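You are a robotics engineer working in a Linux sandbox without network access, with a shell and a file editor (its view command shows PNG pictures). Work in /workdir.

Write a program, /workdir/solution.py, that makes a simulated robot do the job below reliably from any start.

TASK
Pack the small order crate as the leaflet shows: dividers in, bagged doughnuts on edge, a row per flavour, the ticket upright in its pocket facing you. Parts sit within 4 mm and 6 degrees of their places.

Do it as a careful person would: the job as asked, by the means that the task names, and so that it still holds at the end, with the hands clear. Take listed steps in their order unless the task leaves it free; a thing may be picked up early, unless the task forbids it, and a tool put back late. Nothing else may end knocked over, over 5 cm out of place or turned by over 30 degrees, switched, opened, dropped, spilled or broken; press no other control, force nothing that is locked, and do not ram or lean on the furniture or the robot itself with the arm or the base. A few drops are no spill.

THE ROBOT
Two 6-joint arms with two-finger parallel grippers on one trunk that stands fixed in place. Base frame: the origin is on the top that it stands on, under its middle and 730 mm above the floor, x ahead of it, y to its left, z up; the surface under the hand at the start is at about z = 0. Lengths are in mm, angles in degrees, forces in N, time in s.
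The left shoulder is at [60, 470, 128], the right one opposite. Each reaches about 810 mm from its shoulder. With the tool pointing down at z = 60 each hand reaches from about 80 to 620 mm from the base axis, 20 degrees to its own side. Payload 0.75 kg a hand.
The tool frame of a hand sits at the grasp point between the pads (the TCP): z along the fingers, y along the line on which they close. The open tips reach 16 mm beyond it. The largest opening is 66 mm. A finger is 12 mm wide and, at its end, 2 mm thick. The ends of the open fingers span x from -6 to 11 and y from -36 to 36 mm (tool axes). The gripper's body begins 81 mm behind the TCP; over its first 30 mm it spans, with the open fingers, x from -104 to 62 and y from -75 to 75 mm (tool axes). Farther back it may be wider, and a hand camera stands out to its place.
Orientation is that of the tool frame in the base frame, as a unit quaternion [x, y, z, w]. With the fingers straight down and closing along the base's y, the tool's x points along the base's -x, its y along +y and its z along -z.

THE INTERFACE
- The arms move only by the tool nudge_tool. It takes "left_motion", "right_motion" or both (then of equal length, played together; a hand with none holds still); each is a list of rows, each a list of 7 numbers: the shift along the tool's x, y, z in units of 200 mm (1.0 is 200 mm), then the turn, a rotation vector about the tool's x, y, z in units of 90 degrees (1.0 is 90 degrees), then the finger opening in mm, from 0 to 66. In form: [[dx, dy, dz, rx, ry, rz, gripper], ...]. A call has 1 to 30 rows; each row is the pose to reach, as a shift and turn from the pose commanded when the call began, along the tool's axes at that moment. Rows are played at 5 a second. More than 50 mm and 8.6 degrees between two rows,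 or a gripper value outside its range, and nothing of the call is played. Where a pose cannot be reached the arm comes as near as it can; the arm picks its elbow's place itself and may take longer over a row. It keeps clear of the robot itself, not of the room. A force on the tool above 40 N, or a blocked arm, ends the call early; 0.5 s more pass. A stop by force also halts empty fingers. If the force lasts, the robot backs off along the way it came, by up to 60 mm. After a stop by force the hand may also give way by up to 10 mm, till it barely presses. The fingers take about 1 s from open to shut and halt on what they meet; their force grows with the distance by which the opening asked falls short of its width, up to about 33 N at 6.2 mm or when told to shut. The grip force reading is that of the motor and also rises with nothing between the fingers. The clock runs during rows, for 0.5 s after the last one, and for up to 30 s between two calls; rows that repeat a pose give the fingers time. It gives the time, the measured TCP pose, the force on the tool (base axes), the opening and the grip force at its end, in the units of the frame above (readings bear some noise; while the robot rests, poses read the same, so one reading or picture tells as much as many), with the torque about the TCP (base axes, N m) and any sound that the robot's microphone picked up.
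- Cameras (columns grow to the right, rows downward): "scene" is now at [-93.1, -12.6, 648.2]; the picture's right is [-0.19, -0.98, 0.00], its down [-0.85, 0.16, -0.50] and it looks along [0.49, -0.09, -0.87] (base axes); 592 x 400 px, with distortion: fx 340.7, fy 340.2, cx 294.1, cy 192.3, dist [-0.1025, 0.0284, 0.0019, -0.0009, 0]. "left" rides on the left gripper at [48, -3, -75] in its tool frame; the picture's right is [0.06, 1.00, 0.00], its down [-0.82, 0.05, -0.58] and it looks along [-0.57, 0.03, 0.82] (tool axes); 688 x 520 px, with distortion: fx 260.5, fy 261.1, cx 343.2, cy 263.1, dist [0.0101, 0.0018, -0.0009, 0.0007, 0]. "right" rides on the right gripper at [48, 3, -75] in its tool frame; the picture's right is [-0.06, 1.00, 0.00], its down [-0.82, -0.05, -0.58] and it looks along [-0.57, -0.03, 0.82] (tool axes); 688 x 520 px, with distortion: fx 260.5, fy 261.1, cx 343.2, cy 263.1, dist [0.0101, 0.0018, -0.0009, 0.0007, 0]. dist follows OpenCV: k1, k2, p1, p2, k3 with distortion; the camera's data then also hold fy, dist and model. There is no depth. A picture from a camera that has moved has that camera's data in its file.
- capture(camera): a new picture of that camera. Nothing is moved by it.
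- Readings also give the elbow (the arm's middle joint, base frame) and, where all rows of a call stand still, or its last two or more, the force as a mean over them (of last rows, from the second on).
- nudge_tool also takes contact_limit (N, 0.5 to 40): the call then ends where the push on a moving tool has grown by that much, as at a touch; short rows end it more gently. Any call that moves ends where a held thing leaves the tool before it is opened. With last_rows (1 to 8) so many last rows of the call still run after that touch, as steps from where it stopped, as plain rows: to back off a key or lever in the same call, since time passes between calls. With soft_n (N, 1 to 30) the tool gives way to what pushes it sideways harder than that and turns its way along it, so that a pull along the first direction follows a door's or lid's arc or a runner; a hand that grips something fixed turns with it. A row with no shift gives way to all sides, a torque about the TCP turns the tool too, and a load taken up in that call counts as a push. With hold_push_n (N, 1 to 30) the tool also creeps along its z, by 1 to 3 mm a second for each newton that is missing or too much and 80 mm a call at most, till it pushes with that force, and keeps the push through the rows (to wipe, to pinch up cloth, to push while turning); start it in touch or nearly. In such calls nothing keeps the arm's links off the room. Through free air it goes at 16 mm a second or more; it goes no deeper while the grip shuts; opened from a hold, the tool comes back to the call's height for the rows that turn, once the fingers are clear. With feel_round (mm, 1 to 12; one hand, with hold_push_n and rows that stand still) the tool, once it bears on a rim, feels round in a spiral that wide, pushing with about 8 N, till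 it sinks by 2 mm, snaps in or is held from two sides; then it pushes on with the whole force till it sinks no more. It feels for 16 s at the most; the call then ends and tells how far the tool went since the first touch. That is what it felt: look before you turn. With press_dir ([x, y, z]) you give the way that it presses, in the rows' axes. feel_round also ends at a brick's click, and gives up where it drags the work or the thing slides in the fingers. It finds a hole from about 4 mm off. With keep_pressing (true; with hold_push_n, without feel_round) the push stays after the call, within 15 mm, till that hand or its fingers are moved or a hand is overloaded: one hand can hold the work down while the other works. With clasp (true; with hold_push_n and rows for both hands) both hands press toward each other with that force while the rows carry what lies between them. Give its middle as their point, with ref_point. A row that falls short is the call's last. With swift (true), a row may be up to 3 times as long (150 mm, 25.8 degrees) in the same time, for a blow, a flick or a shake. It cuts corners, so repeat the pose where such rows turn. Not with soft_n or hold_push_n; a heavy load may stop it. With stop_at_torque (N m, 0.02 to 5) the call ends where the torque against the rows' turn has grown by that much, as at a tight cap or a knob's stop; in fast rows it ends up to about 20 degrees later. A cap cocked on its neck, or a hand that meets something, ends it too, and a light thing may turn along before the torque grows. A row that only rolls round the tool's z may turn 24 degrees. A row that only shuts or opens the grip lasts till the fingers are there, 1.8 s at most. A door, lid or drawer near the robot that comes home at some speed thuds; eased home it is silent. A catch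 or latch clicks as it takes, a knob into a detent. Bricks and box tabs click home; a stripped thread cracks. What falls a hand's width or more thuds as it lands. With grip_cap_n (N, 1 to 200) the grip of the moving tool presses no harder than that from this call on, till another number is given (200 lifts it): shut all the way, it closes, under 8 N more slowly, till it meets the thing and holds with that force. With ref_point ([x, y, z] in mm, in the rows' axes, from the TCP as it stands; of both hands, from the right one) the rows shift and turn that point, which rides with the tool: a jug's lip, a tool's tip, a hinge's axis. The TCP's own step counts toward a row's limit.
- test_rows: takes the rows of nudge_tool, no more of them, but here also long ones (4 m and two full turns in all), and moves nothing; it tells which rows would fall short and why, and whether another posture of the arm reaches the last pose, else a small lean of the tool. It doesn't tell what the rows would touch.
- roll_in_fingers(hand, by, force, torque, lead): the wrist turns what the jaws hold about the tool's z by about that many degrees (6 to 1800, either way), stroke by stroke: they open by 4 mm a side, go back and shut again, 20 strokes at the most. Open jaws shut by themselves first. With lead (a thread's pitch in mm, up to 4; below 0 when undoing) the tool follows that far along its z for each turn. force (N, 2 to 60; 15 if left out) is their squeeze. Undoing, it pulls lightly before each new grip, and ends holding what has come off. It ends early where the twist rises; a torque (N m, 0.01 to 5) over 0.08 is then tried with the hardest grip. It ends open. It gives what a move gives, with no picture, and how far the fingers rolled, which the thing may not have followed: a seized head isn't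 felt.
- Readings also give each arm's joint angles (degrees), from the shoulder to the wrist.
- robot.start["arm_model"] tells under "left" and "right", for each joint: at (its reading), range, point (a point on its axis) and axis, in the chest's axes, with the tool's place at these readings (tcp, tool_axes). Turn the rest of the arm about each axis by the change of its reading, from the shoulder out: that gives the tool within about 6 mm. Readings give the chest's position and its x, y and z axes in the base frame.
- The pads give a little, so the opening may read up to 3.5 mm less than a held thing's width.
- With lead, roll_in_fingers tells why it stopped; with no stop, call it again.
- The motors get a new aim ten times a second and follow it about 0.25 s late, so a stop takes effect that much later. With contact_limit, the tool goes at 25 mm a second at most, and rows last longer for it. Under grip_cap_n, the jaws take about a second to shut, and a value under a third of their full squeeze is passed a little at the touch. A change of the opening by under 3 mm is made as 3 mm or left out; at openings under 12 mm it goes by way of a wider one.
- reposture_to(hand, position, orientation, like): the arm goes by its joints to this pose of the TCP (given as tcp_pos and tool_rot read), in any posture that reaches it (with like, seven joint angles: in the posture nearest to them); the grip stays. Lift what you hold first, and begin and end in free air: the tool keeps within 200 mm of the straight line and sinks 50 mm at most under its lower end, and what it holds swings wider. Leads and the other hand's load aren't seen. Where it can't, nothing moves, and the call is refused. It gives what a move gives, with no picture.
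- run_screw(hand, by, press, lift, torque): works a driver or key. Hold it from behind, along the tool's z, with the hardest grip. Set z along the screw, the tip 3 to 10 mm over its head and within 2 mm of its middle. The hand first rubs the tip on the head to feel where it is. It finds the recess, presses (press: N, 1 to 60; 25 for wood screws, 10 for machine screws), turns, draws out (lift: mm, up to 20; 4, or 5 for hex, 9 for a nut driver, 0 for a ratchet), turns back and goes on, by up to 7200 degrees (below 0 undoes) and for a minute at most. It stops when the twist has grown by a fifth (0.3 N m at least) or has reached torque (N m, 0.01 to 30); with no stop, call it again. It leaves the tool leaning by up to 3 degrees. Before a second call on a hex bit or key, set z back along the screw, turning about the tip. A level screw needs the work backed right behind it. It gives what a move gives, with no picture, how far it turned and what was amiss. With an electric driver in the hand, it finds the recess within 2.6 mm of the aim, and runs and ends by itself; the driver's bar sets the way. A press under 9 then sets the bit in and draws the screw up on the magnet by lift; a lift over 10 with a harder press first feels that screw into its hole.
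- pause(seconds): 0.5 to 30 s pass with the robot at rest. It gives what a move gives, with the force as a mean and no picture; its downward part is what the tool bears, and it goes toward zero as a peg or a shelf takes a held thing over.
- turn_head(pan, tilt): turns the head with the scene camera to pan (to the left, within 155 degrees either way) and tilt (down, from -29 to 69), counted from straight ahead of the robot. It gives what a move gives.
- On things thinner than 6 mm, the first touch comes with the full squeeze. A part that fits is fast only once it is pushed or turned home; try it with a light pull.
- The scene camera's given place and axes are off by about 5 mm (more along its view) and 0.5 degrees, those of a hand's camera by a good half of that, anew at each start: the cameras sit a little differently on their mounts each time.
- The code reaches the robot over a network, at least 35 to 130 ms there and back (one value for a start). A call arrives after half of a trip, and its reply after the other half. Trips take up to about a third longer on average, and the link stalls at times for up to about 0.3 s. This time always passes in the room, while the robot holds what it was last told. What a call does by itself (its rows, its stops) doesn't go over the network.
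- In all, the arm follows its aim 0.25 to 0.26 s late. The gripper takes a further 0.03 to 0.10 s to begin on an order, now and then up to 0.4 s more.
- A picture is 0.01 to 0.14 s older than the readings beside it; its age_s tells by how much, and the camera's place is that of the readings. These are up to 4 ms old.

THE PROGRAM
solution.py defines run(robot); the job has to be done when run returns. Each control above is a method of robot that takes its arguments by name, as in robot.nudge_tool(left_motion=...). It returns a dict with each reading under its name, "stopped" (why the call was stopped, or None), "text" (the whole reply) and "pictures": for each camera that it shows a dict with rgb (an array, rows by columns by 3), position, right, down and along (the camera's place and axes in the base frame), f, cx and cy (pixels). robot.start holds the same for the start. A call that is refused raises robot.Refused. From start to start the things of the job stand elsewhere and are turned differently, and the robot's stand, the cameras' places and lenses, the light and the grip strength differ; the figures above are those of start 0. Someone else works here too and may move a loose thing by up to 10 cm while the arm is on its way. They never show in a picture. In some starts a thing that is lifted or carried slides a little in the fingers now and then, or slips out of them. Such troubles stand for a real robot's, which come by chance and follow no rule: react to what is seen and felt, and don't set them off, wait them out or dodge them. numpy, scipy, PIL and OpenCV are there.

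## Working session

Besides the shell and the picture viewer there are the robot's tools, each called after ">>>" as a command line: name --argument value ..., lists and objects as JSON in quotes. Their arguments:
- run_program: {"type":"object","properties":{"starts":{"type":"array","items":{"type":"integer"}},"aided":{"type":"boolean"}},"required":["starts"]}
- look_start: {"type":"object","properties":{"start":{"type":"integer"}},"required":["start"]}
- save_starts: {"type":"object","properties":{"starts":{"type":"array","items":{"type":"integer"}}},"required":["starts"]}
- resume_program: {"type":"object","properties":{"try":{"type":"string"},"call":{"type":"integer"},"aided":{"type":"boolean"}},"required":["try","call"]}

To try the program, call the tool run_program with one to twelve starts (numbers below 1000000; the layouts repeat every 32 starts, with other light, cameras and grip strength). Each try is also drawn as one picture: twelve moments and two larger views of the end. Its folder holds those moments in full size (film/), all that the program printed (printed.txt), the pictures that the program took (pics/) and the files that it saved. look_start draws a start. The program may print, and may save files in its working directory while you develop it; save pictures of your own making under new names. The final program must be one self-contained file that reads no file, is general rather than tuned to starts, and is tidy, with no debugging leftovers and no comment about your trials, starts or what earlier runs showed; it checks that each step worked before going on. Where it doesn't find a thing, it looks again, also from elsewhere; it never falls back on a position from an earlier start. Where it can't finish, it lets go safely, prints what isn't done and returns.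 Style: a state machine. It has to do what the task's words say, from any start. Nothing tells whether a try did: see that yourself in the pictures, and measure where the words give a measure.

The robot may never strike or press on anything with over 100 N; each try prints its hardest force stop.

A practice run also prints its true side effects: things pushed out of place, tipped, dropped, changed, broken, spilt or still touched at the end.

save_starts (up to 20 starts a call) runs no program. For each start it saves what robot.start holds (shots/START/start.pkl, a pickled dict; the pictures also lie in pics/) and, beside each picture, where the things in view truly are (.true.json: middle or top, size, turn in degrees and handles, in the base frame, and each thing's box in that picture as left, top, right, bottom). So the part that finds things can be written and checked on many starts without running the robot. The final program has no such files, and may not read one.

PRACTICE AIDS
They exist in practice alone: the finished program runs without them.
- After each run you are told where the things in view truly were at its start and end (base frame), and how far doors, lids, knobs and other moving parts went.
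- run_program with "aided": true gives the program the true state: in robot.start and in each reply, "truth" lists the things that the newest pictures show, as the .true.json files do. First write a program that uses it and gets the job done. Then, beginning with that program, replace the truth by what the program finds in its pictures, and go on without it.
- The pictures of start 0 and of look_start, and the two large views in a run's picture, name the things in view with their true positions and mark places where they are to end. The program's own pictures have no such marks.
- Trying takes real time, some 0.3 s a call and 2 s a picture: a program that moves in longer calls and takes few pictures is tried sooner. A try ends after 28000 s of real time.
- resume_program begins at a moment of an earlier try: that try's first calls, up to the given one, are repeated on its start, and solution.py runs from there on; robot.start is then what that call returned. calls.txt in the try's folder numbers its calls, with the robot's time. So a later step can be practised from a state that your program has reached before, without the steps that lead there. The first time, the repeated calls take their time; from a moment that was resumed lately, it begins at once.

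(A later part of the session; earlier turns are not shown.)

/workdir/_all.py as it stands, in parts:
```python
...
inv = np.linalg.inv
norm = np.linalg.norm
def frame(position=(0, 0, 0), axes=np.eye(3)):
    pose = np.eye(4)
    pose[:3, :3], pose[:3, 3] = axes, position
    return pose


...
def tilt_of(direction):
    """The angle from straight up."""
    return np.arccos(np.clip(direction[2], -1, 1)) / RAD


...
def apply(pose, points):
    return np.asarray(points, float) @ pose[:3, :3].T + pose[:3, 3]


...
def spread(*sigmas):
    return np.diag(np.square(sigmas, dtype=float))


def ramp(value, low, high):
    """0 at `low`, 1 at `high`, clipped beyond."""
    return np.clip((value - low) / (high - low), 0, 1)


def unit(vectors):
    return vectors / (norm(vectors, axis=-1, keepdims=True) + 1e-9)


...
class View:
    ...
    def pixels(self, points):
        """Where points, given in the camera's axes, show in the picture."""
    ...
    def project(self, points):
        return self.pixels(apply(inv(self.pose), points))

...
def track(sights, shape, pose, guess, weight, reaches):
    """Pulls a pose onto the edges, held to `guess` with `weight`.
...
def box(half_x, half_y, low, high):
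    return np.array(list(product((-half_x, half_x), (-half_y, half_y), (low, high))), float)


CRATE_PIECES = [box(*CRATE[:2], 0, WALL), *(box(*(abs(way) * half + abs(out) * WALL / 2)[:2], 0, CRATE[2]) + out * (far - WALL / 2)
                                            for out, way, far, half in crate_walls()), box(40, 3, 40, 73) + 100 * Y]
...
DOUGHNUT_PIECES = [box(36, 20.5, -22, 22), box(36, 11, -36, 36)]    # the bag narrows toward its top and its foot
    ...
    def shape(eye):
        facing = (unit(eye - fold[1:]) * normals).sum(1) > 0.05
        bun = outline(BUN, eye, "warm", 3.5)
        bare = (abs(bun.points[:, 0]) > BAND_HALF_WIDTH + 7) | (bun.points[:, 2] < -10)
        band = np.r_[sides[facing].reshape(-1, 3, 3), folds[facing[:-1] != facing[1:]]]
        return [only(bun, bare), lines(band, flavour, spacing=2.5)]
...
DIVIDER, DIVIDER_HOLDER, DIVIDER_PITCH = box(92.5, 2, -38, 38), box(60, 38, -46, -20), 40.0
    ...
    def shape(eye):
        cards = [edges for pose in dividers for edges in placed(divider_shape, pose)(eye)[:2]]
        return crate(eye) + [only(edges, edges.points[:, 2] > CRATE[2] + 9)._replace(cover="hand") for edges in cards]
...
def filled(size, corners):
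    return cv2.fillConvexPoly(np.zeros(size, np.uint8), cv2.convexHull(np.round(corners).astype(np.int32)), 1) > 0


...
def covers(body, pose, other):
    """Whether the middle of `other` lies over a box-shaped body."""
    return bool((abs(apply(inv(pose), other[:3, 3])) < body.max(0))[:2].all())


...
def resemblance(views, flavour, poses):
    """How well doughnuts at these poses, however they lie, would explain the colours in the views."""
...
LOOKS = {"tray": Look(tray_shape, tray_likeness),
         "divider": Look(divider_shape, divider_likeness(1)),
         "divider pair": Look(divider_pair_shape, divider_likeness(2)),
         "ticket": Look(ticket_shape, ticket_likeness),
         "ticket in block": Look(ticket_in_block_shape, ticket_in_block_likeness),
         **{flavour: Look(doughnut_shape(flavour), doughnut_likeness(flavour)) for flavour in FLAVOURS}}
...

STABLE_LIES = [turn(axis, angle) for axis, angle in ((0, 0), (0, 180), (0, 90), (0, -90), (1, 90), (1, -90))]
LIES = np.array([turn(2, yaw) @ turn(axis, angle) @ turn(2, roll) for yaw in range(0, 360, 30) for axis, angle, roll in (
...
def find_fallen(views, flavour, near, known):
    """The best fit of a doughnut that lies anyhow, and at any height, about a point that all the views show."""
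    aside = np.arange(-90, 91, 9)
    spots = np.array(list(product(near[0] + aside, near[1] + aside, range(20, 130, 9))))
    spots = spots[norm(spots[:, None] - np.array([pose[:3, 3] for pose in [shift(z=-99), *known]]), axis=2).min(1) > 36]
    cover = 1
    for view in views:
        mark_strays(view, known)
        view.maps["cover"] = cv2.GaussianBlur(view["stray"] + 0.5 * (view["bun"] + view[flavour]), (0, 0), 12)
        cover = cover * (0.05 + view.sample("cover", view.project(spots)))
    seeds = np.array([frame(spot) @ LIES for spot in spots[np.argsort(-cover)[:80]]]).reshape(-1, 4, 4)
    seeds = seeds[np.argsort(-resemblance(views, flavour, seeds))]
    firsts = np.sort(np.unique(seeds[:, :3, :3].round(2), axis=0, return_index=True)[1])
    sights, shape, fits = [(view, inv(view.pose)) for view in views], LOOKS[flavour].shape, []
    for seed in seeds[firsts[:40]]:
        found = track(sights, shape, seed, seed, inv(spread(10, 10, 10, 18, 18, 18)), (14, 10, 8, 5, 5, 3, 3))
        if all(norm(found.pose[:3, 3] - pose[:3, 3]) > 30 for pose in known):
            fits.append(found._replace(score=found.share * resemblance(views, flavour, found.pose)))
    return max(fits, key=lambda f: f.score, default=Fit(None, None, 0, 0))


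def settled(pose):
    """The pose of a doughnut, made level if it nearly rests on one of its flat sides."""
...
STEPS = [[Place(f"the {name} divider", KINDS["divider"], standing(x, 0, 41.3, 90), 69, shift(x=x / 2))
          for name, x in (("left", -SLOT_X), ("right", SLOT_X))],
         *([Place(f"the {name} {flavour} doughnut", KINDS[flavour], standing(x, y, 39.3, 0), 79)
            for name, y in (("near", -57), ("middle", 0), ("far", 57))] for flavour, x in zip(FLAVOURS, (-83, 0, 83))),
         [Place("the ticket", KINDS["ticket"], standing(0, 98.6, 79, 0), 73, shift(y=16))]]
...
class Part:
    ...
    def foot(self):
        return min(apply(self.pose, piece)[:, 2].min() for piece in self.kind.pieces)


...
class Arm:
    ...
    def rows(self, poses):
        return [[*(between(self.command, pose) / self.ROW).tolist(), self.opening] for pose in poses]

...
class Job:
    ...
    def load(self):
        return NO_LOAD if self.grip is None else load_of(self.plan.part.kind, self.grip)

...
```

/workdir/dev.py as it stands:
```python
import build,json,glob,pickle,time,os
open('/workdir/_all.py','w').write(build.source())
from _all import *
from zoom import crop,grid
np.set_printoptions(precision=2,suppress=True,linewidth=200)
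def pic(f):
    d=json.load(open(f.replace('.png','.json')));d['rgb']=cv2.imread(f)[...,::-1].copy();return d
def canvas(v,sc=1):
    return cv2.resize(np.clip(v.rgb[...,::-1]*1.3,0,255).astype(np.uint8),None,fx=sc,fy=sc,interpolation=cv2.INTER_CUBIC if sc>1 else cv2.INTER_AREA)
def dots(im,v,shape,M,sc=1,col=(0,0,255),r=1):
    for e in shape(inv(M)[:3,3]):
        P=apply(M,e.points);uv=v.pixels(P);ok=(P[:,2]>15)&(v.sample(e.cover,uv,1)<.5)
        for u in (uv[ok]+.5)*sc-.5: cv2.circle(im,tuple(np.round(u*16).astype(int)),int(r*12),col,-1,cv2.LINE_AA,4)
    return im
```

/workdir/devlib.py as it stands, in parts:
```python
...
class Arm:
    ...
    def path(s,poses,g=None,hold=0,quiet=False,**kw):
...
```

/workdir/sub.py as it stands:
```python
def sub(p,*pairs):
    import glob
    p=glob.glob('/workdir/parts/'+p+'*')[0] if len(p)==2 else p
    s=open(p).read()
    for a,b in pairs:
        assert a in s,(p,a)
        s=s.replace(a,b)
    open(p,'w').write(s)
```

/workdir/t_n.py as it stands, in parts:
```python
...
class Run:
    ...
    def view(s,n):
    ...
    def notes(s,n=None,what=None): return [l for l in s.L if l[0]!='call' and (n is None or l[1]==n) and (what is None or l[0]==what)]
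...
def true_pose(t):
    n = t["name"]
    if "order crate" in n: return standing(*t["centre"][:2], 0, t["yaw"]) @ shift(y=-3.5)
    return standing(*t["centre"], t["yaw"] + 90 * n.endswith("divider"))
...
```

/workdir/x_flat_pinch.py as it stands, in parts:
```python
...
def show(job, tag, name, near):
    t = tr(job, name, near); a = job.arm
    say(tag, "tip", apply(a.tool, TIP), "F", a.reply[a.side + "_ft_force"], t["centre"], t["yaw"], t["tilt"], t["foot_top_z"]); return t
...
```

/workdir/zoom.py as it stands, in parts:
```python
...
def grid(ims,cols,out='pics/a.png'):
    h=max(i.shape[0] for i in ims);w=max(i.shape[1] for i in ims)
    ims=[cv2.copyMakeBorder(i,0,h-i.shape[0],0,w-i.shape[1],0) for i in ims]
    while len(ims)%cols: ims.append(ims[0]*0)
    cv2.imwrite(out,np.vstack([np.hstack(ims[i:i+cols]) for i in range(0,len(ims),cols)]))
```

```bash
cd /workdir && awk -F'[][]' '$2>=24 && $2<=140' runs/047_start20/notes.txt | grep -v "fingers\|hover\|feet\|entered\|seated" | cut -c1-200 | head -50; export OMP_NUM_THREADS=1; python - <<'EOF'
from t_n import *
R=Run('047_start20');last=None
for l in R.L:
    if l[0]=='call' and l[1]<430:
        T=[t for t in l[4].get('truth',[]) if 'order crate' in t['name'] or 'tray' in t['name'] and 'steel' in t['name']]
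        for t in T:
            k=t['name']+str(round(t['centre'][1]/300)) if 'tray' in t['name'] else t['name']
            last=last or {}
            if k not in last or norm(np.array(t['centre'])-last[k])>4: print(l[1],t['name'],t['centre'],t['yaw'],t['tilt']);last[k]=np.array(t['centre'])
EOF
```

```text
[25] crate left 0.68 [-0.1  0.1 -0.5  0.1 -0.1  0. ]
[25] pocket 5.3333244
[25] map suspects [array([ 335.8, -418.7]), array([151. , 331.5]), array([227.5, 486.2]), array([332.1, 692.5]), array([575.2,  61.1])] trays [array([313. , 163.2]), array([ 320.5, -305.5])] 
[25] plan crate [248.9 -99.7] right lean 0 True grasp rest 1 cost 4.0 [200. -70.] true-err [-2.7 -0.5  0.   0.2] tilt 0
[29] crate right 0.78 [ 0.3  1.4  0.4  0.1  0.1 -0.1]
[32] crate right 0.03 [-0.2  0.2  0.1  0.   0.   0. ]
[32] crate right 0.05 [ 3.9 -4.4 -0.1 -0.  -0.  -1. ]
[32] TROUBLE grasp: the crate is not where it was
[43] crate scene 0.54 [-0.2 -0.   0.7  0.  -0.   0.1]
[43] map suspects [array([ 341.9, -417.6]), array([150.9, 327. ]), array([ 572.7, -259.8]), array([227.7, 486.3]), array([574.8,  60.6])] trays [array([313.2, 159.9]), array([ 330.1, -316.6])] 
[43] plan crate [283.4 -46.9] right lean 0 True grasp rest 1 cost 5.3 [200. -80.] true-err [-3.2 -0.7  0.   0.1] tilt 0
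[45] crate right 0.80 [0.3 0.7 0.2 0.  0.1 0.1]
[48] crate right 0.80 [0.  0.4 0.3 0.  0.1 0. ]
[53] grasp 2.4
[56] carried true-err [  1.7  -1.7 131.6  -0.1] tilt 1
[65] crate right 0.75 [-0.2  0.6  0.1  0.  -0.   0. ]
[65] plan divider [ 361.4 -442.9] right lean 0 True grasp rest 1 cost 0.3 the left divider true-err [ 5.6 -4.1  0.  -0.1] tilt 0
[67] part 0.76 score 0.73 [-3.3  4.   0.   0.   0.   0.8] true-err [ 2.4 -0.1  0.   0.7] tilt 0
[70] part 0.79 score 0.76 [ 0.3 -0.9  0.   0.   0.  -0. ] true-err [ 2.6 -1.   0.   0.6] tilt 0
[75] grasp 2.8
[76] held 0.53 [ 0.1 -0.1 -0.1] slid +0.3 [-3. -0. -0.] true-err [ 2.2 -0.6  0.  -0.6] tilt 0
[81] crate right 0.83 [-1.3 -0.8  0.3 -0.1  0.  -0. ]
[81] held 0.72 [-3.  -0.1 -0.4] slid +10.2 [-3.  -0.1 -0.4] true-err [ 2.7 -1.   0.9 -0.4] tilt 1
[86] held 0.79 [ 0.1 -0.3 -0.2] slid +0.3 [ 0.1 -0.5 -0.1] true-err [-0.4  0.9  1.2  0.1] tilt 0
[92] crate right 0.79 [-0.5 -0.8  0.2 -0.   0.   0.2]
[92] check the left divider 0.78 score 0.73 [-0.1  0.   0. ] true-err [ 0.3 -0.4 -0.6  0. ] tilt 0
[92] plan divider [ 361.3 -482.9] right lean 0 True grasp rest 1 cost 0.3 the right divider true-err [ 5.6 -4.2  0.  -1.1] tilt 0
[95] part 0.80 score 0.79 [-7.   3.6  0.   0.   0.   0.7] true-err [-1.3 -0.5  0.  -0.4] tilt 0
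[98] part 0.93 score 0.90 [ 0.1 -0.4  0.   0.   0.   0. ] true-err [-1.2 -0.9  0.  -0.3] tilt 0
[103] grasp 2.8
[104] held 0.56 [-0.1 -0.1 -0. ] slid +0.0 [-0.1 -0.1 -0. ] true-err [-0.4  0.5  0.   0.1] tilt 0
[108] crate right 0.69 [-0.3  0.4  0.  -0.   0.1  0. ]
[108] held 0.40 [-0.1 -0.1 -0. ] slid +10.8 [ 0.2 -0.8 -0.4] true-err [ 0.2 -0.4  0.6 -0.4] tilt 0
[115] held 0.41 [ 0. -0. -0.] slid +10.6 [ 0.4 -0.7 -0.5] true-err [ 0.2 -0.4  0.1  0.2] tilt 0
[121] crate right 0.74 [-0.7  0.2  0.3 -0.   0.   0.1]
[121] check the right divider 0.80 score 0.76 [ 0.1  0.4 -0. ] true-err [-0.5 -0.3 -0.5 -1. ] tilt 0
[121] plan strawberry [460.9 313.4] left lean 0 True grasp rest 1 cost 0.0 the near strawberry doughnut true-err [6.1 0.6 0.  1. ] tilt 0
[124] part 0.63 score 0.60 [-7.   4.5  0.   0.   0.  -0.1] true-err [-1.  5.  0.  1.] tilt 0
[127] part 0.59 score 0.55 [0.  0.6 0.  0.  0.  0.7] true-err [-1.   5.6  0.   1.7] tilt 0
[132] grasp 40.6
[136] TROUBLE align: the left arm was stopped (stopped: stopped in row 25 (left hand): the held thing left the tool; the commanded pose is now the measured one)
1 small order crate [252.0, -96.0, 37.0] -5.0 0
2 ribbed steel tray [328.0, -317.0, 8.0] -90.0 0
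18 ribbed steel tray [312.0, 161.0, 8.0] -87.0 0
31 small order crate [287.0, -43.0, 37.0] -5.0 0
54 small order crate [286.0, -45.0, 65.0] -5.0 2
55 small order crate [287.0, -44.0, 162.0] -5.0 2
56 small order crate [205.0, -80.0, 165.0] -90.0 1
57 small order crate [205.0, -79.0, 57.0] -90.0 2
58 small order crate [205.0, -78.0, 37.0] -90.0 0
166 small order crate [209.0, -49.0, 37.0] -92.0 0
168 ribbed steel tray [314.0, 165.0, 8.0] -89.0 0
169 small order crate [212.0, -32.0, 37.0] -93.0 0
169 ribbed steel tray [319.0, 174.0, 8.0] -93.0 0
170 small order crate [204.0, -21.0, 37.0] -107.0 0
170 ribbed steel tray [324.0, 181.0, 8.0] -96.0 0
171 small order crate [200.0, -18.0, 37.0] -113.0 0
281 small order crate [214.0, 9.0, 37.0] -112.0 0
281 ribbed steel tray [341.0, 197.0, 8.0] -104.0 0
284 small order crate [225.0, 25.0, 37.0] -109.0 0
284 ribbed steel tray [349.0, 206.0, 8.0] -109.0 0
285 small order crate [227.0, 30.0, 37.0] -109.0 0
285 ribbed steel tray [352.0, 209.0, 8.0] -109.0 0
386 small order crate [236.0, 52.0, 37.0] -113.0 0
386 ribbed steel tray [365.0, 227.0, 8.0] -113.0 0
389 small order crate [240.0, 62.0, 37.0] -114.0 0
389 ribbed steel tray [372.0, 234.0, 8.0] -114.0 0
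390 small order crate [243.0, 68.0, 37.0] -115.0 0
390 ribbed steel tray [376.0, 239.0, 8.0] -115.0 0
391 small order crate [242.0, 74.0, 37.0] -119.0 0
391 ribbed steel tray [381.0, 243.0, 8.0] -116.0 0
```

View /workdir/runs/047_start20/film.png

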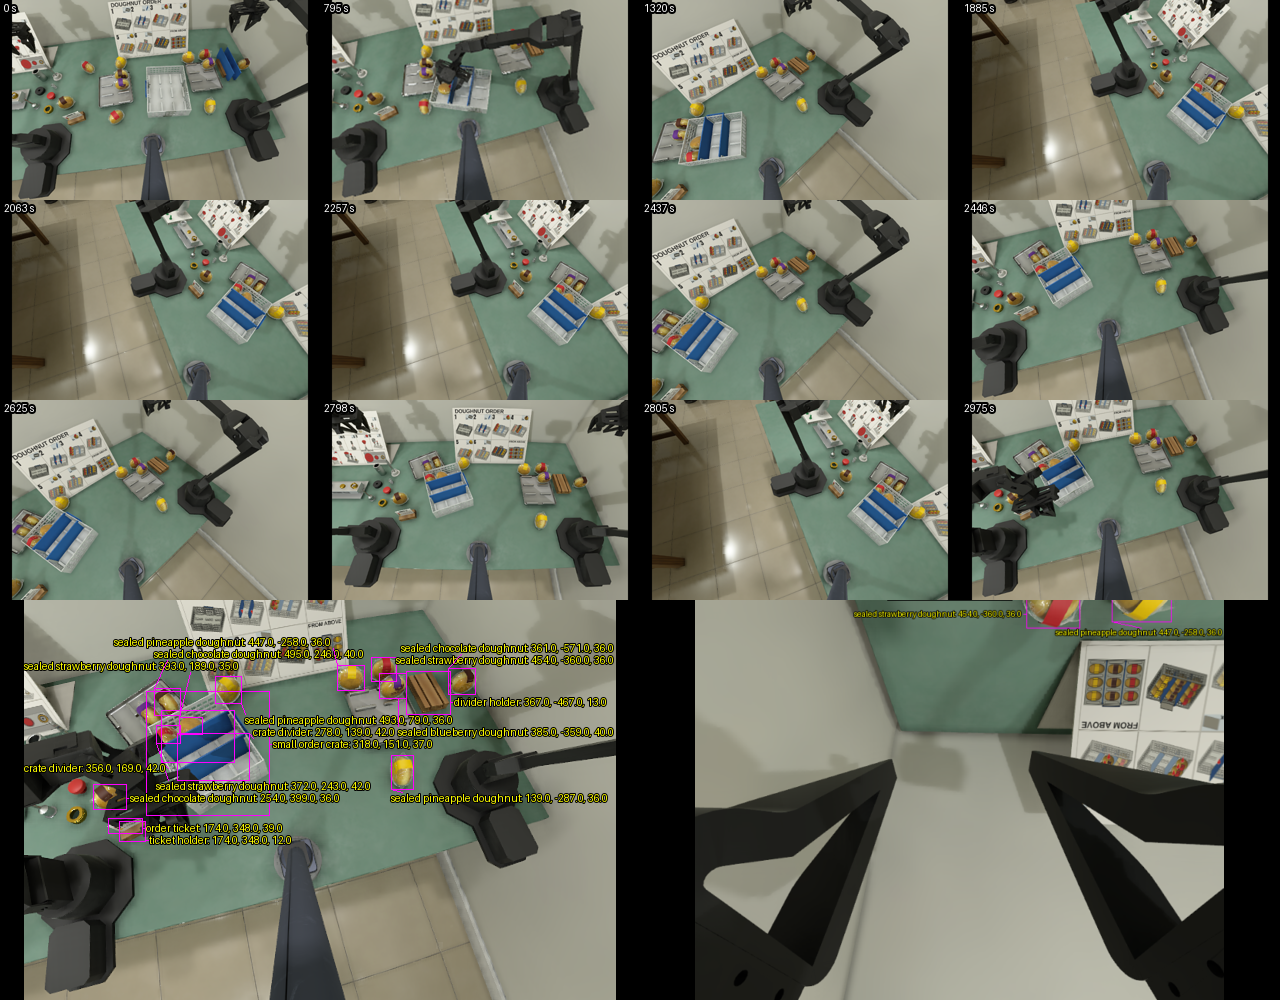

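```bash
cd /workdir && awk -F'[][]' '$2>=137 && $2<=480' runs/047_start20/notes.txt | grep "examine\|plan\|TROUB\|stroke\|scoop\|grasp\|check" | cut -c1-200 | head -24; export OMP_NUM_THREADS=1; python - <<'EOF'
from t_n import *
R=Run('047_start20')
ex=[l for l in R.L if l[0]=='examine'][0]
ns=[n for n in R.files if ex[1]-6<=n<=ex[1]]
ims=[]
for n,(P,D) in zip(ns,ex[2]):
    v=R.view(n);v.pose=P;im=canvas(v,1);dots(im,v,LOOKS[ex[3]].shape,inv(P)@ex[6][0],1,(255,0,0));ims.append(im[:330,130:560])
grid(ims,3)
EOF
```

```text
[156] examine strawberry [186.6   9.6] score 0.34 share 0.48 (array([190.7,   6.8,  29.1]), array([-65.8,  74.5,  11.1]), 'TRUE [192.   7.  32.] tilt 90 yaw 0.0')
[156] plan strawberry [190.7   6.8] right lean 0 False scoop rest 1 cost 20.8 [ 430. -100.] true-err [ -1.3  -0.2  -2.9 -40.1] tilt 90
[166] stroke [-11.   29.5  14.    0.1   0.5   0.2]
[168] scoop 60.5
[170] scoop 7.3
[182] examine strawberry [190.2   7.4] score 0.44 share 0.54 (array([217.4,  61. ,  30.3]), array([-62.4,  77.6,   9.6]), 'TRUE [220.  63.  32.] tilt 89 yaw -25.0')
[182] plan strawberry [217.4  61. ] right lean 0 False scoop rest 1 cost 11.9 [ 430. -100.] true-err [ -1.5  -3.   -1.7 -38.8] tilt 89
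[185] TROUBLE approach: the strawberry is not where it was
[201] examine strawberry [153.9 167.7] score 0.52 share 0.59 (array([150.7, 165.3,  34.6]), array([-0.7,  3.4, 99.9]), 'TRUE [155. 166.  36.] tilt 0 yaw 166.0')
[207] examine strawberry [215.8  66.4] score 0.41 share 0.52 (array([217. ,  62.2,  29.1]), array([-59.7,  79.9,   7.1]), 'TRUE [220.  63.  32.] tilt 89 yaw -25.0')
[207] plan strawberry [217.   62.2] left lean 75 False grasp rest 0 cost 18.4 [430. 350.] true-err [ -2.4  -2.   -2.9 -35.4] tilt 89
[212] TROUBLE grasp: the strawberry is not where it was
[271] examine strawberry [215.7  66.8] score 0.41 share 0.54 (array([216.8,  61.5,  28.1]), array([-47.8,  87.7,   5.3]), 'TRUE [219.  63.  32.] tilt 89 yaw -25.0')
[271] plan strawberry [216.8  61.5] right lean 0 False scoop rest 1 cost 12.6 [ 400. -100.] true-err [ -1.4  -2.3  -3.9 -24.3] tilt 89
[281] stroke [  4.2 -29.4  12.8   0.3  -0.3  -0.2]
[283] scoop 57.7
[285] scoop 12.2
[298] examine strawberry [215.5  64.9] score 0.45 share 0.55 (array([237.1, 110.3,  29.9]), array([-52.4,  85.1,   3.2]), 'TRUE [240. 110.  32.] tilt 89 yaw -21.0')
[298] plan strawberry [237.1 110.3] right lean 0 False scoop rest 1 cost 7.6 [ 400. -100.] true-err [ -2.8  -0.8  -2.1 -25.6] tilt 89
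[305] TROUBLE scoop: the strawberry is not where it was
[364] examine strawberry [155.  198.6] score 0.53 share 0.62 (array([154.7, 196.9,  34.3]), array([ 4. , -5.2, 99.8]), 'TRUE [158. 197.  36.] tilt 0 yaw -160.0')
[370] examine chocolate [389.8 151.5] score 0.49 share 0.57 (array([387.6, 149.1,  40.3]), array([ 6.8,  3.8, 99.7]), 'TRUE [392. 150.  40.] tilt 0 yaw -109.0')
[376] examine strawberry [236.1 115.1] score 0.43 share 0.54 (array([237.7, 109.5,  30.1]), array([-60.5,  79.5,   5.2]), 'TRUE [240. 110.  32.] tilt 89 yaw -21.0')
[376] plan strawberry [237.7 109.5] right lean 0 False scoop rest 1 cost 16.5 [ 400. -100.] true-err [ -2.   -1.3  -1.9 -34.3] tilt 89
```

View /workdir/pics/a.png

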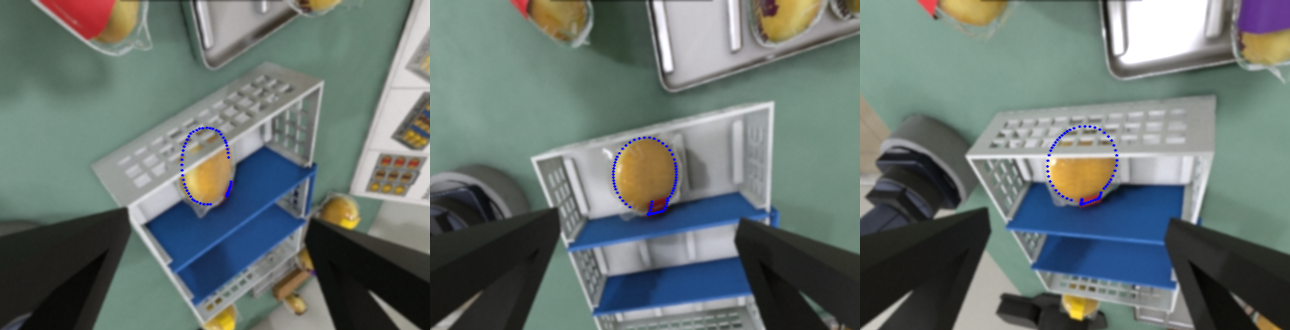

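```bash
cd /workdir && export OMP_NUM_THREADS=1 && cat > t_slips.py <<'EOF'
from t_n import *
import re
tot=0;rows=[]
for d in sorted(glob.glob('runs/0[2-9]*')):
    if not os.path.exists(d+'/log.pkl') or not os.path.exists(d+'/notes.txt'): continue
    txt=open(d+'/notes.txt').read()
    if 'hover' not in txt: continue
    tot+=1
    ev=[(int(m.group(1)),m.group(2)) for m in re.finditer(r'\[(\d+)\] TROUBLE (\w+): the \w+ arm was stopped \(.*held thing left',txt)]
    if not ev: continue
    try: L=pickle.load(open(d+'/log.pkl','rb'))
    except Exception: continue
    calls=[l for l in L if l[0]=='call']
    for n,st in ev:
        c=[l for l in calls if l[1]==n][0];r=c[4];side='left' if 'left hand' in r['stopped'] else 'right';p=np.array(r[side+'_tcp_pos'])
        T=[l[4]['truth'] for l in calls if n<l[1]<=n+14 and l[4].get('truth')]
        if not T: rows.append((d[5:],n,st,'?'));continue
        C=[true_pose(t) for tt in T for t in tt if 'order crate' in t['name']]
        pl=re.findall(r'\[(\d+)\] plan (\w+)',txt);k=[x[1] for x in pl if int(x[0])<=n][-1]
        rel=apply(inv(C[0]),p) if C else p*np.nan
        D=[t for t in T[-1]+T[-2]+T[len(T)//2] if k in t['name'] and 'holder' not in t['name']]
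        t=min(D,key=lambda t:norm((t['centre']-p)[:2])) if D else None
        inc=t is not None and C and covers(box(135,107,0,1),C[0],frame(t['centre']))
        rows.append((d[5:],n,st,k,'z%d'%p[2],'over' if (abs(rel[:2])<(150,120)).all() else '-', 'IN %s tilt %s'%(apply(inv(C[0]),t['centre']).round(),t['tilt']) if inc and k!='crate' else 'tilt %s'%(t and t['tilt'])))
print(tot,'runs',len(set(r[0] for r in rows)),'with slips',len(rows),'slips',Counter((r[2],r[3] if r[3] in('crate','divider','ticket','?') else 'dn') for r in rows))
for r in rows:
    if r[2]!='grasp' or r[3] in('divider','ticket'): print(*r)
EOF
python t_slips.py
```

```text
64 runs 25 with slips 47 slips Counter({('grasp', 'dn'): 23, ('align', 'dn'): 9, ('scoop', 'dn'): 8, ('set_down', 'dn'): 2, ('recover', 'dn'): 2, ('grasp', 'crate'): 1, ('set_down', 'crate'): 1, ('insert', 'dn'): 1})
034_start20 62 set_down crate z194 over tilt 0
034_start29 277 align chocolate z171 - tilt 90
034_start29 303 align chocolate z173 over IN [-58. -46. 115.] tilt 8
035_start2 426 scoop pineapple z50 - IN [ 83. -58.  40.] tilt 0
035_start2 474 scoop pineapple z28 - tilt 0
035_start8 378 insert strawberry z158 over IN [-85.  -0.  40.] tilt 0
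039_start22 186 set_down strawberry z36 - tilt 36
039_start30 233 align chocolate z165 - tilt 0
040_start23 219 scoop strawberry z103 - tilt 0
043_start23 458 set_down pineapple z177 - tilt 90
044_start104 235 align strawberry z177 over IN [-84.   1.  40.] tilt 0
044_start104 444 align pineapple z174 over IN [82. -0. 86.] tilt 34
044_start104 501 align pineapple z171 over IN [80. -1. 40.] tilt 0
044_start113 508 scoop pineapple z76 - tilt 90
044_start113 511 recover pineapple z90 - tilt 90
044_start113 584 scoop pineapple z88 - tilt 90
045_start113 195 align strawberry z107 - tilt 90
045_start113 353 scoop strawberry z92 - tilt 0
045_start114 348 scoop strawberry z91 - tilt 103
045_start22 582 scoop chocolate z80 - tilt 90
045_start22 585 recover chocolate z96 - tilt 90
047_start20 136 align strawberry z169 over IN [-84. -10.  32.] tilt 90
047_start7 122 align strawberry z176 over IN [-84. -57.  40.] tilt 0
```

```bash
cd /workdir && sed -n '/^Edge = /,$p' parts/p3_vision.py | cut -c1-190; sed -n '/^def doughnut_shape/,/^def /p' parts/p4_shapes.py | cut -c1-190; grep -n "^CRATE_PIECES" -A3 parts/p4_shapes.py | cut -c1-200
```

```text
def doughnut_shape(flavour):
    """The bun's silhouette and the edges of the band that is folded over its top."""
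    fold, normals, wing = BAND_FOLD, BAND_NORMALS, X * BAND_HALF_WIDTH
    sides = np.array([[(a + k * wing, b + k * wing, -k * X) for k in (-1, 1)] for a, b in zip(fold, fold[1:])])
    folds = np.array([(point - wing, point + wing, inward) for point, inward in zip(fold[1:], -normals[1:] - normals[:-1])])

    def shape(eye):
        facing = (unit(eye - fold[1:]) * normals).sum(1) > 0.05
        bun = outline(BUN, eye, "warm", 3.5)
        bare = (abs(bun.points[:, 0]) > BAND_HALF_WIDTH + 7) | (bun.points[:, 2] < -10)
        band = np.r_[sides[facing].reshape(-1, 3, 3), folds[facing[:-1] != facing[1:]]]
        return [only(bun, bare), lines(band, flavour, spacing=2.5)]
    return shape


DIVIDER, DIVIDER_HOLDER, DIVIDER_PITCH = box(92.5, 2, -38, 38), box(60, 38, -46, -20), 40.0
TICKET, TICKET_BLOCK = box(35, 1, -31, 31), box(39, 20, -39, -15)
TRAY = box(86, 95, 4, 16)


def corners(body, eye, feature, count):
17:CRATE_PIECES = [box(*CRATE[:2], 0, WALL), *(box(*(abs(way) * half + abs(out) * WALL / 2)[:2], 0, CRATE[2]) + out * (far - WALL / 2)
18-                                            for out, way, far, half in crate_walls()), box(40, 3, 40, 73) + 100 * Y]
19-
20-
```

```bash
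cd /workdir && sed -n '/^def track/,/^def locate/p' parts/p3_vision.py | cut -c1-190; grep -n "cover" parts/p3_vision.py parts/p4_shapes.py | cut -c1-170; sed -n '82,84p' parts/p4_shapes.py
```

```text
def track(sights, shape, pose, guess, weight, reaches):
    """Pulls a pose onto the edges, held to `guess` with `weight`.

    A sight is a view with the matrix that takes the pose into its camera's axes.
    """
    for reach in reaches:
        found = [find_edges(view, edges, seen @ pose, reach)[:3] for view, seen in sights for edges in shape(inv(seen @ pose)[:3, 3])]
        offset, strength, slopes = (np.concatenate(part) for part in zip(*found))
        drift, step = between(guess, pose), np.zeros(6)
        for _ in range(4):
            miss = offset - slopes @ step
            trust = strength / (1 + (miss / (0.3 * reach)) ** 2) ** 2 / (1 + 0.6 * reach) ** 2
            known = slopes.T @ (slopes * trust[:, None]) + weight
            step = np.linalg.solve(known, slopes.T @ (trust * offset) - weight @ drift)
        pose = pose @ moved(step)
    match = strength * np.exp(-(miss / (0.5 * reach)) ** 2)
    score = (match - 0.25).sum() - 0.5 * (drift + step) @ weight @ (drift + step)
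    return Fit(pose, inv(known), score, match.sum() / max(len(match), 10))


def fit(view, shape, guess, doubt, rough=None, rounds=2):
    """The best pose, in the camera's axes, of a shape that is expected at `guess` with `doubt`.

    A shape is a function from the eye's place, in the shape's axes, to a list of Edges.
    Rounds of random starts are drawn in turn from the doubt and from near the best pose so far;
    then that pose is slid along its length, which only its ends tell.
    """
    sights, weight, random = [(view, np.eye(4))], inv(doubt), np.random.default_rng(0)
    slopes = np.concatenate([find_edges(view, edges, guess, 2)[2] for edges in shape(inv(guess)[:3, 3])])
    blur = np.sqrt(((slopes @ doubt) * slopes).sum() / max(len(slopes), 1))
    reaches = [reach for reach in (24, 14, 8, 5, 3) if reach <= max(2 * blur, 5)]
    fine = (7, 5, 3, 2, 2) if blur > 3 else (3, 2, 2)
    best = track(sights, shape, guess, guess, weight, (*reaches[:-2], *fine))

    def best_of(poses):
        return max([best] + [track(sights, shape, pose, guess, weight, fine) for pose in poses], key=lambda f: f.score)

    for k in range(rounds):
        centre, scale = (best.pose, 0.3) if k % 3 else (guess, 1)
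        starts = [track(sights, rough or shape, centre @ moved(change), guess, weight, reaches)
                  for change in random.multivariate_normal(np.zeros(6), doubt * scale, 10)]
        best = best_of(start.pose for start in sorted(starts, key=lambda start: -start.score)[:3])
    span = 2.5 * np.sqrt(doubt[0, 0])
    slides = np.linspace(-span, span, max(10, int(span / 2)) * (rounds > 0))
    return best_of(best.pose @ shift(x=slide) for slide in slides)


def locate(view, shape, guess, doubt, rough=None, rounds=2):
parts/p3_vision.py:117:Edges = namedtuple("Edges", "points along inward feature cover")
parts/p3_vision.py:121:def lines(segments, feature, cover="robot", spacing=5.0):
parts/p3_vision.py:127:    return Edges(start[which] + share[:, None] * (end - start)[which], unit(end - start)[which], inward[which], feature, cover)
parts/p3_vision.py:130:def outline(corners, eye, feature, spacing=5.0, cover="robot"):
parts/p3_vision.py:140:    return lines(np.stack([start, end, unit(middle - (start + end) / 2)], 1), feature, cover, spacing / shortening)
parts/p3_vision.py:162:    seen = (points[:, 2] > 15) & (view.sample(edges.cover, at, 1) < 0.5) & (abs(at - view.size / 2) < view.size / 2 - 4).all(1)
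parts/p3_vision.py:168:    profile, hidden = view.sample(edges.feature, comb), view.sample(edges.cover, comb, 1) > 0
parts/p4_shapes.py:139:        return crate(eye) + [only(edges, edges.points[:, 2] > CRATE[2] + 9)._replace(cover="hand") for edges in cards]
BUN = np.array([(radius * np.cos(angle), side * y, radius * np.sin(angle))
                for radius, y in ((34.0, 4), (31.5, 11), (25, 16), (15, 18.5)) for side in (-1, 1)
                for angle in np.arange(0, 360, 10) * RAD])
```

```bash
cd /workdir && export OMP_NUM_THREADS=1 OPENBLAS_NUM_THREADS=1 && python - <<'EOF'
from sub import sub
sub('p5',
("""STABLE_LIES = [""","""def hide_behind(view, bodies, point):
    \"\"\"Counts as hidden whatever these box-shaped bodies may cover of a thing about a point.\"\"\"
    for body, pose in bodies:
        ends, corners = apply(inv(pose), [point, view.pose[:3, 3]]), apply(inv(view.pose) @ pose, body)
        same_side = (ends > body.max(0)).all(0) | (ends < body.min(0)).all(0)
        if not same_side.any() and corners[:, 2].min() > 15:
            view.maps["robot"] = np.maximum(view["robot"], filled(view.rgb.shape[:2], view.pixels(corners)))


def foot_of(pieces, pose):
    return min(apply(pose, piece)[:, 2].min() for piece in pieces)


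STABLE_LIES = ["""),
("""    \"\"\"The best fit of a doughnut that lies anyhow, and at any height, about a point that all the views show.\"\"\"
""","""    \"\"\"The best fit of a doughnut that lies anyhow, and at any height, about a point that all the views show.

    It most likely rests on one of its flat sides, and it cannot reach into the table.
    \"\"\"
"""),
("""        found = track(sights, shape, seed, seed, inv(spread(10, 10, 10, 18, 18, 18)), (14, 10, 8, 5, 5, 3, 3))
        if all(norm(found.pose[:3, 3] - pose[:3, 3]) > 30 for pose in known):
            fits.append(found._replace(score=found.share * resemblance(views, flavour, found.pose)))
""","""        for odds, turns in [(1, (18, 18, 18))] + [(1.12, 0.5 + 18 * abs(seed[2, :3]))] * bool(abs(seed[2, :3]).max() > 0.99):
            found = track(sights, shape, seed, seed, inv(spread(10, 10, 10, *turns)), (14, 10, 8, 5, 5, 3, 3))
            if all(norm(found.pose[:3, 3] - pose[:3, 3]) > 30 for pose in known):
                odds *= 0.5 + 0.5 * ramp(foot_of(DOUGHNUT_PIECES, found.pose), -14, -5)
                fits.append(found._replace(score=odds * found.share * resemblance(views, flavour, found.pose)))
"""))
sub('p6',("""        return min(apply(self.pose, piece)[:, 2].min() for piece in self.kind.pieces)""","""        return foot_of(self.kind.pieces, self.pose)"""))
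EOF
cat > t_ex.py <<'EOF'
from t_n import *
from multiprocessing import Pool
def one(d):
    out=[]
    try: R=Run(os.path.basename(d))
    except Exception: return out
    seen=[]
    for ex in [l for l in R.L if l[0]=='examine']:
        n,flav,near,known,old=ex[1],ex[3],ex[4],ex[5],ex[6]
        TT=[t for l in R.L if l[0]=='call' and n-5<=l[1]<=n for t in l[4].get('truth',[])]
        T=[t for t in TT if flav+' doughnut' in t['name'] and norm((t['centre']-near)[:2])<90 and all(norm(t['centre']-k[:3,3])>25 for k in known)]
        if not T: continue
        t=T[-1];c=np.array(t['centre'])
        if any(norm(c-s)<8 for s in seen) or len(seen)>5: continue
        seen.append(c)
        ns=[k for k in R.files if k<=n][-3:];V=[]
        for k,(P,D) in zip(ns,ex[2]):
            v=R.view(k);v.pose,v.doubt=P,D;V.append(v)
        C=[true_pose(x) for l in R.L if l[0]=='call' and l[1]<=n for x in l[4].get('truth',[]) if 'order crate' in x['name']][-1]
        B=[(p,C) for p in CRATE_PIECES]+[(DIVIDER,C@p.pose) for p in STEPS[0]]+[(p,k) for k in known for p in DOUGHNUT_PIECES]
        f=find_fallen(V,flav,near,known)
        if f.pose is None: continue
        for v in V: hide_behind(v,B,f.pose[:3,3])
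        g=find_fallen(V,flav,near,known)
        def ds(P,s):
            if P is None: return 'none'
            P=settled(P);return '%.2f e%2.0f z%3.0f y%2.0f'%(s,norm(P[:3,3]-c),tilt_of(P[:3,2])-t['tilt'],np.degrees(np.arccos(abs(P[2,1]))))
        inc=covers(box(135,107,0,1),C,frame(c))
        out.append((d[5:],n,flav[:4],'IN' if inc else '','z%.0f t%d'%(c[2],t['tilt']),'|',ds(old[0],old[2]),'|',ds(f.pose,f.score),'|',ds(g.pose,g.score)))
    return out
if __name__=='__main__':
    with Pool(2) as p: O=sum(p.map(one,sorted(sum([glob.glob('runs/%s*'%r) for r in sys.argv[1].split(',')],[])),1),[])
    pickle.dump(O,open('ex.pkl','wb'));print(len(O))
    import re
    for o in O:
        a,b=[np.array(re.findall(r'[ezy] *(-?\d+)',o[k]),float) for k in (6,10)]
        if o[3] or len(a)!=len(b) or abs(a-b).max()>5 or float(o[10][:4])<0.3: print(*o)
EOF
time timeout 570 python t_ex.py 047,046,045,044
```

```text
80
044_start104 460 pine IN z86 t34 | 0.50 e 1 z  0 y83 | 0.50 e 1 z  1 y83 | 0.50 e 1 z  1 y83
044_start104 517 pine IN z40 t0 | 0.45 e 3 z  0 y90 | 0.47 e 2 z  0 y90 | 0.54 e 2 z  0 y90
047_start20 156 stra IN z32 t90 | 0.34 e 3 z -6 y42 | 0.25 e 2 z -9 y45 | 0.32 e 3 z -6 y42
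047_start20 182 stra IN z32 t89 | 0.44 e 4 z -5 y39 | 0.31 e 4 z -4 y16 | 0.35 e 4 z -5 y39
047_start20 298 stra IN z32 t89 | 0.45 e 4 z -1 y32 | 0.42 e 4 z  1 y32 | 0.44 e 4 z  0 y32
real	2m20.114s
user	4m28.401s
sys	0m2.046s
```

```bash
cd /workdir && export OMP_NUM_THREADS=1 OPENBLAS_NUM_THREADS=1 && python - <<'EOF'
from t_n import *
R=Run('047_start20');ims=[]
for ex in [l for l in R.L if l[0]=='examine' and l[1] in (182,298)]:
    ns=[n for n in R.files if n<=ex[1]][-3:]
    for n,(P,D) in zip(ns,ex[2]):
        v=R.view(n);v.pose=P;im=canvas(v,3);F=ex[6][0]
        u=(v.project(F[:3,3][None])[0]*3).astype(int)
        im=np.pad(im,((200,200),(200,200),(0,0)))
        ims.append(im[u[1]+200-190:u[1]+200+190,u[0]+200-190:u[0]+200+190].copy())
        print(n,'eye dir',unit(P[:3,3]-F[:3,3]),'est y axis',F[:3,1])
grid(ims,3)
EOF
```

```text
178 eye dir [-0.47  0.49  0.73] est y axis [ 0.56 -0.29  0.78]
180 eye dir [-0.03 -0.01  1.  ] est y axis [ 0.56 -0.29  0.78]
182 eye dir [0.24 0.43 0.87] est y axis [ 0.56 -0.29  0.78]
294 eye dir [-0.59  0.16  0.79] est y axis [ 0.5  -0.17  0.85]
296 eye dir [-0.14 -0.07  0.99] est y axis [ 0.5  -0.17  0.85]
298 eye dir [0.05 0.45 0.89] est y axis [ 0.5  -0.17  0.85]
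```

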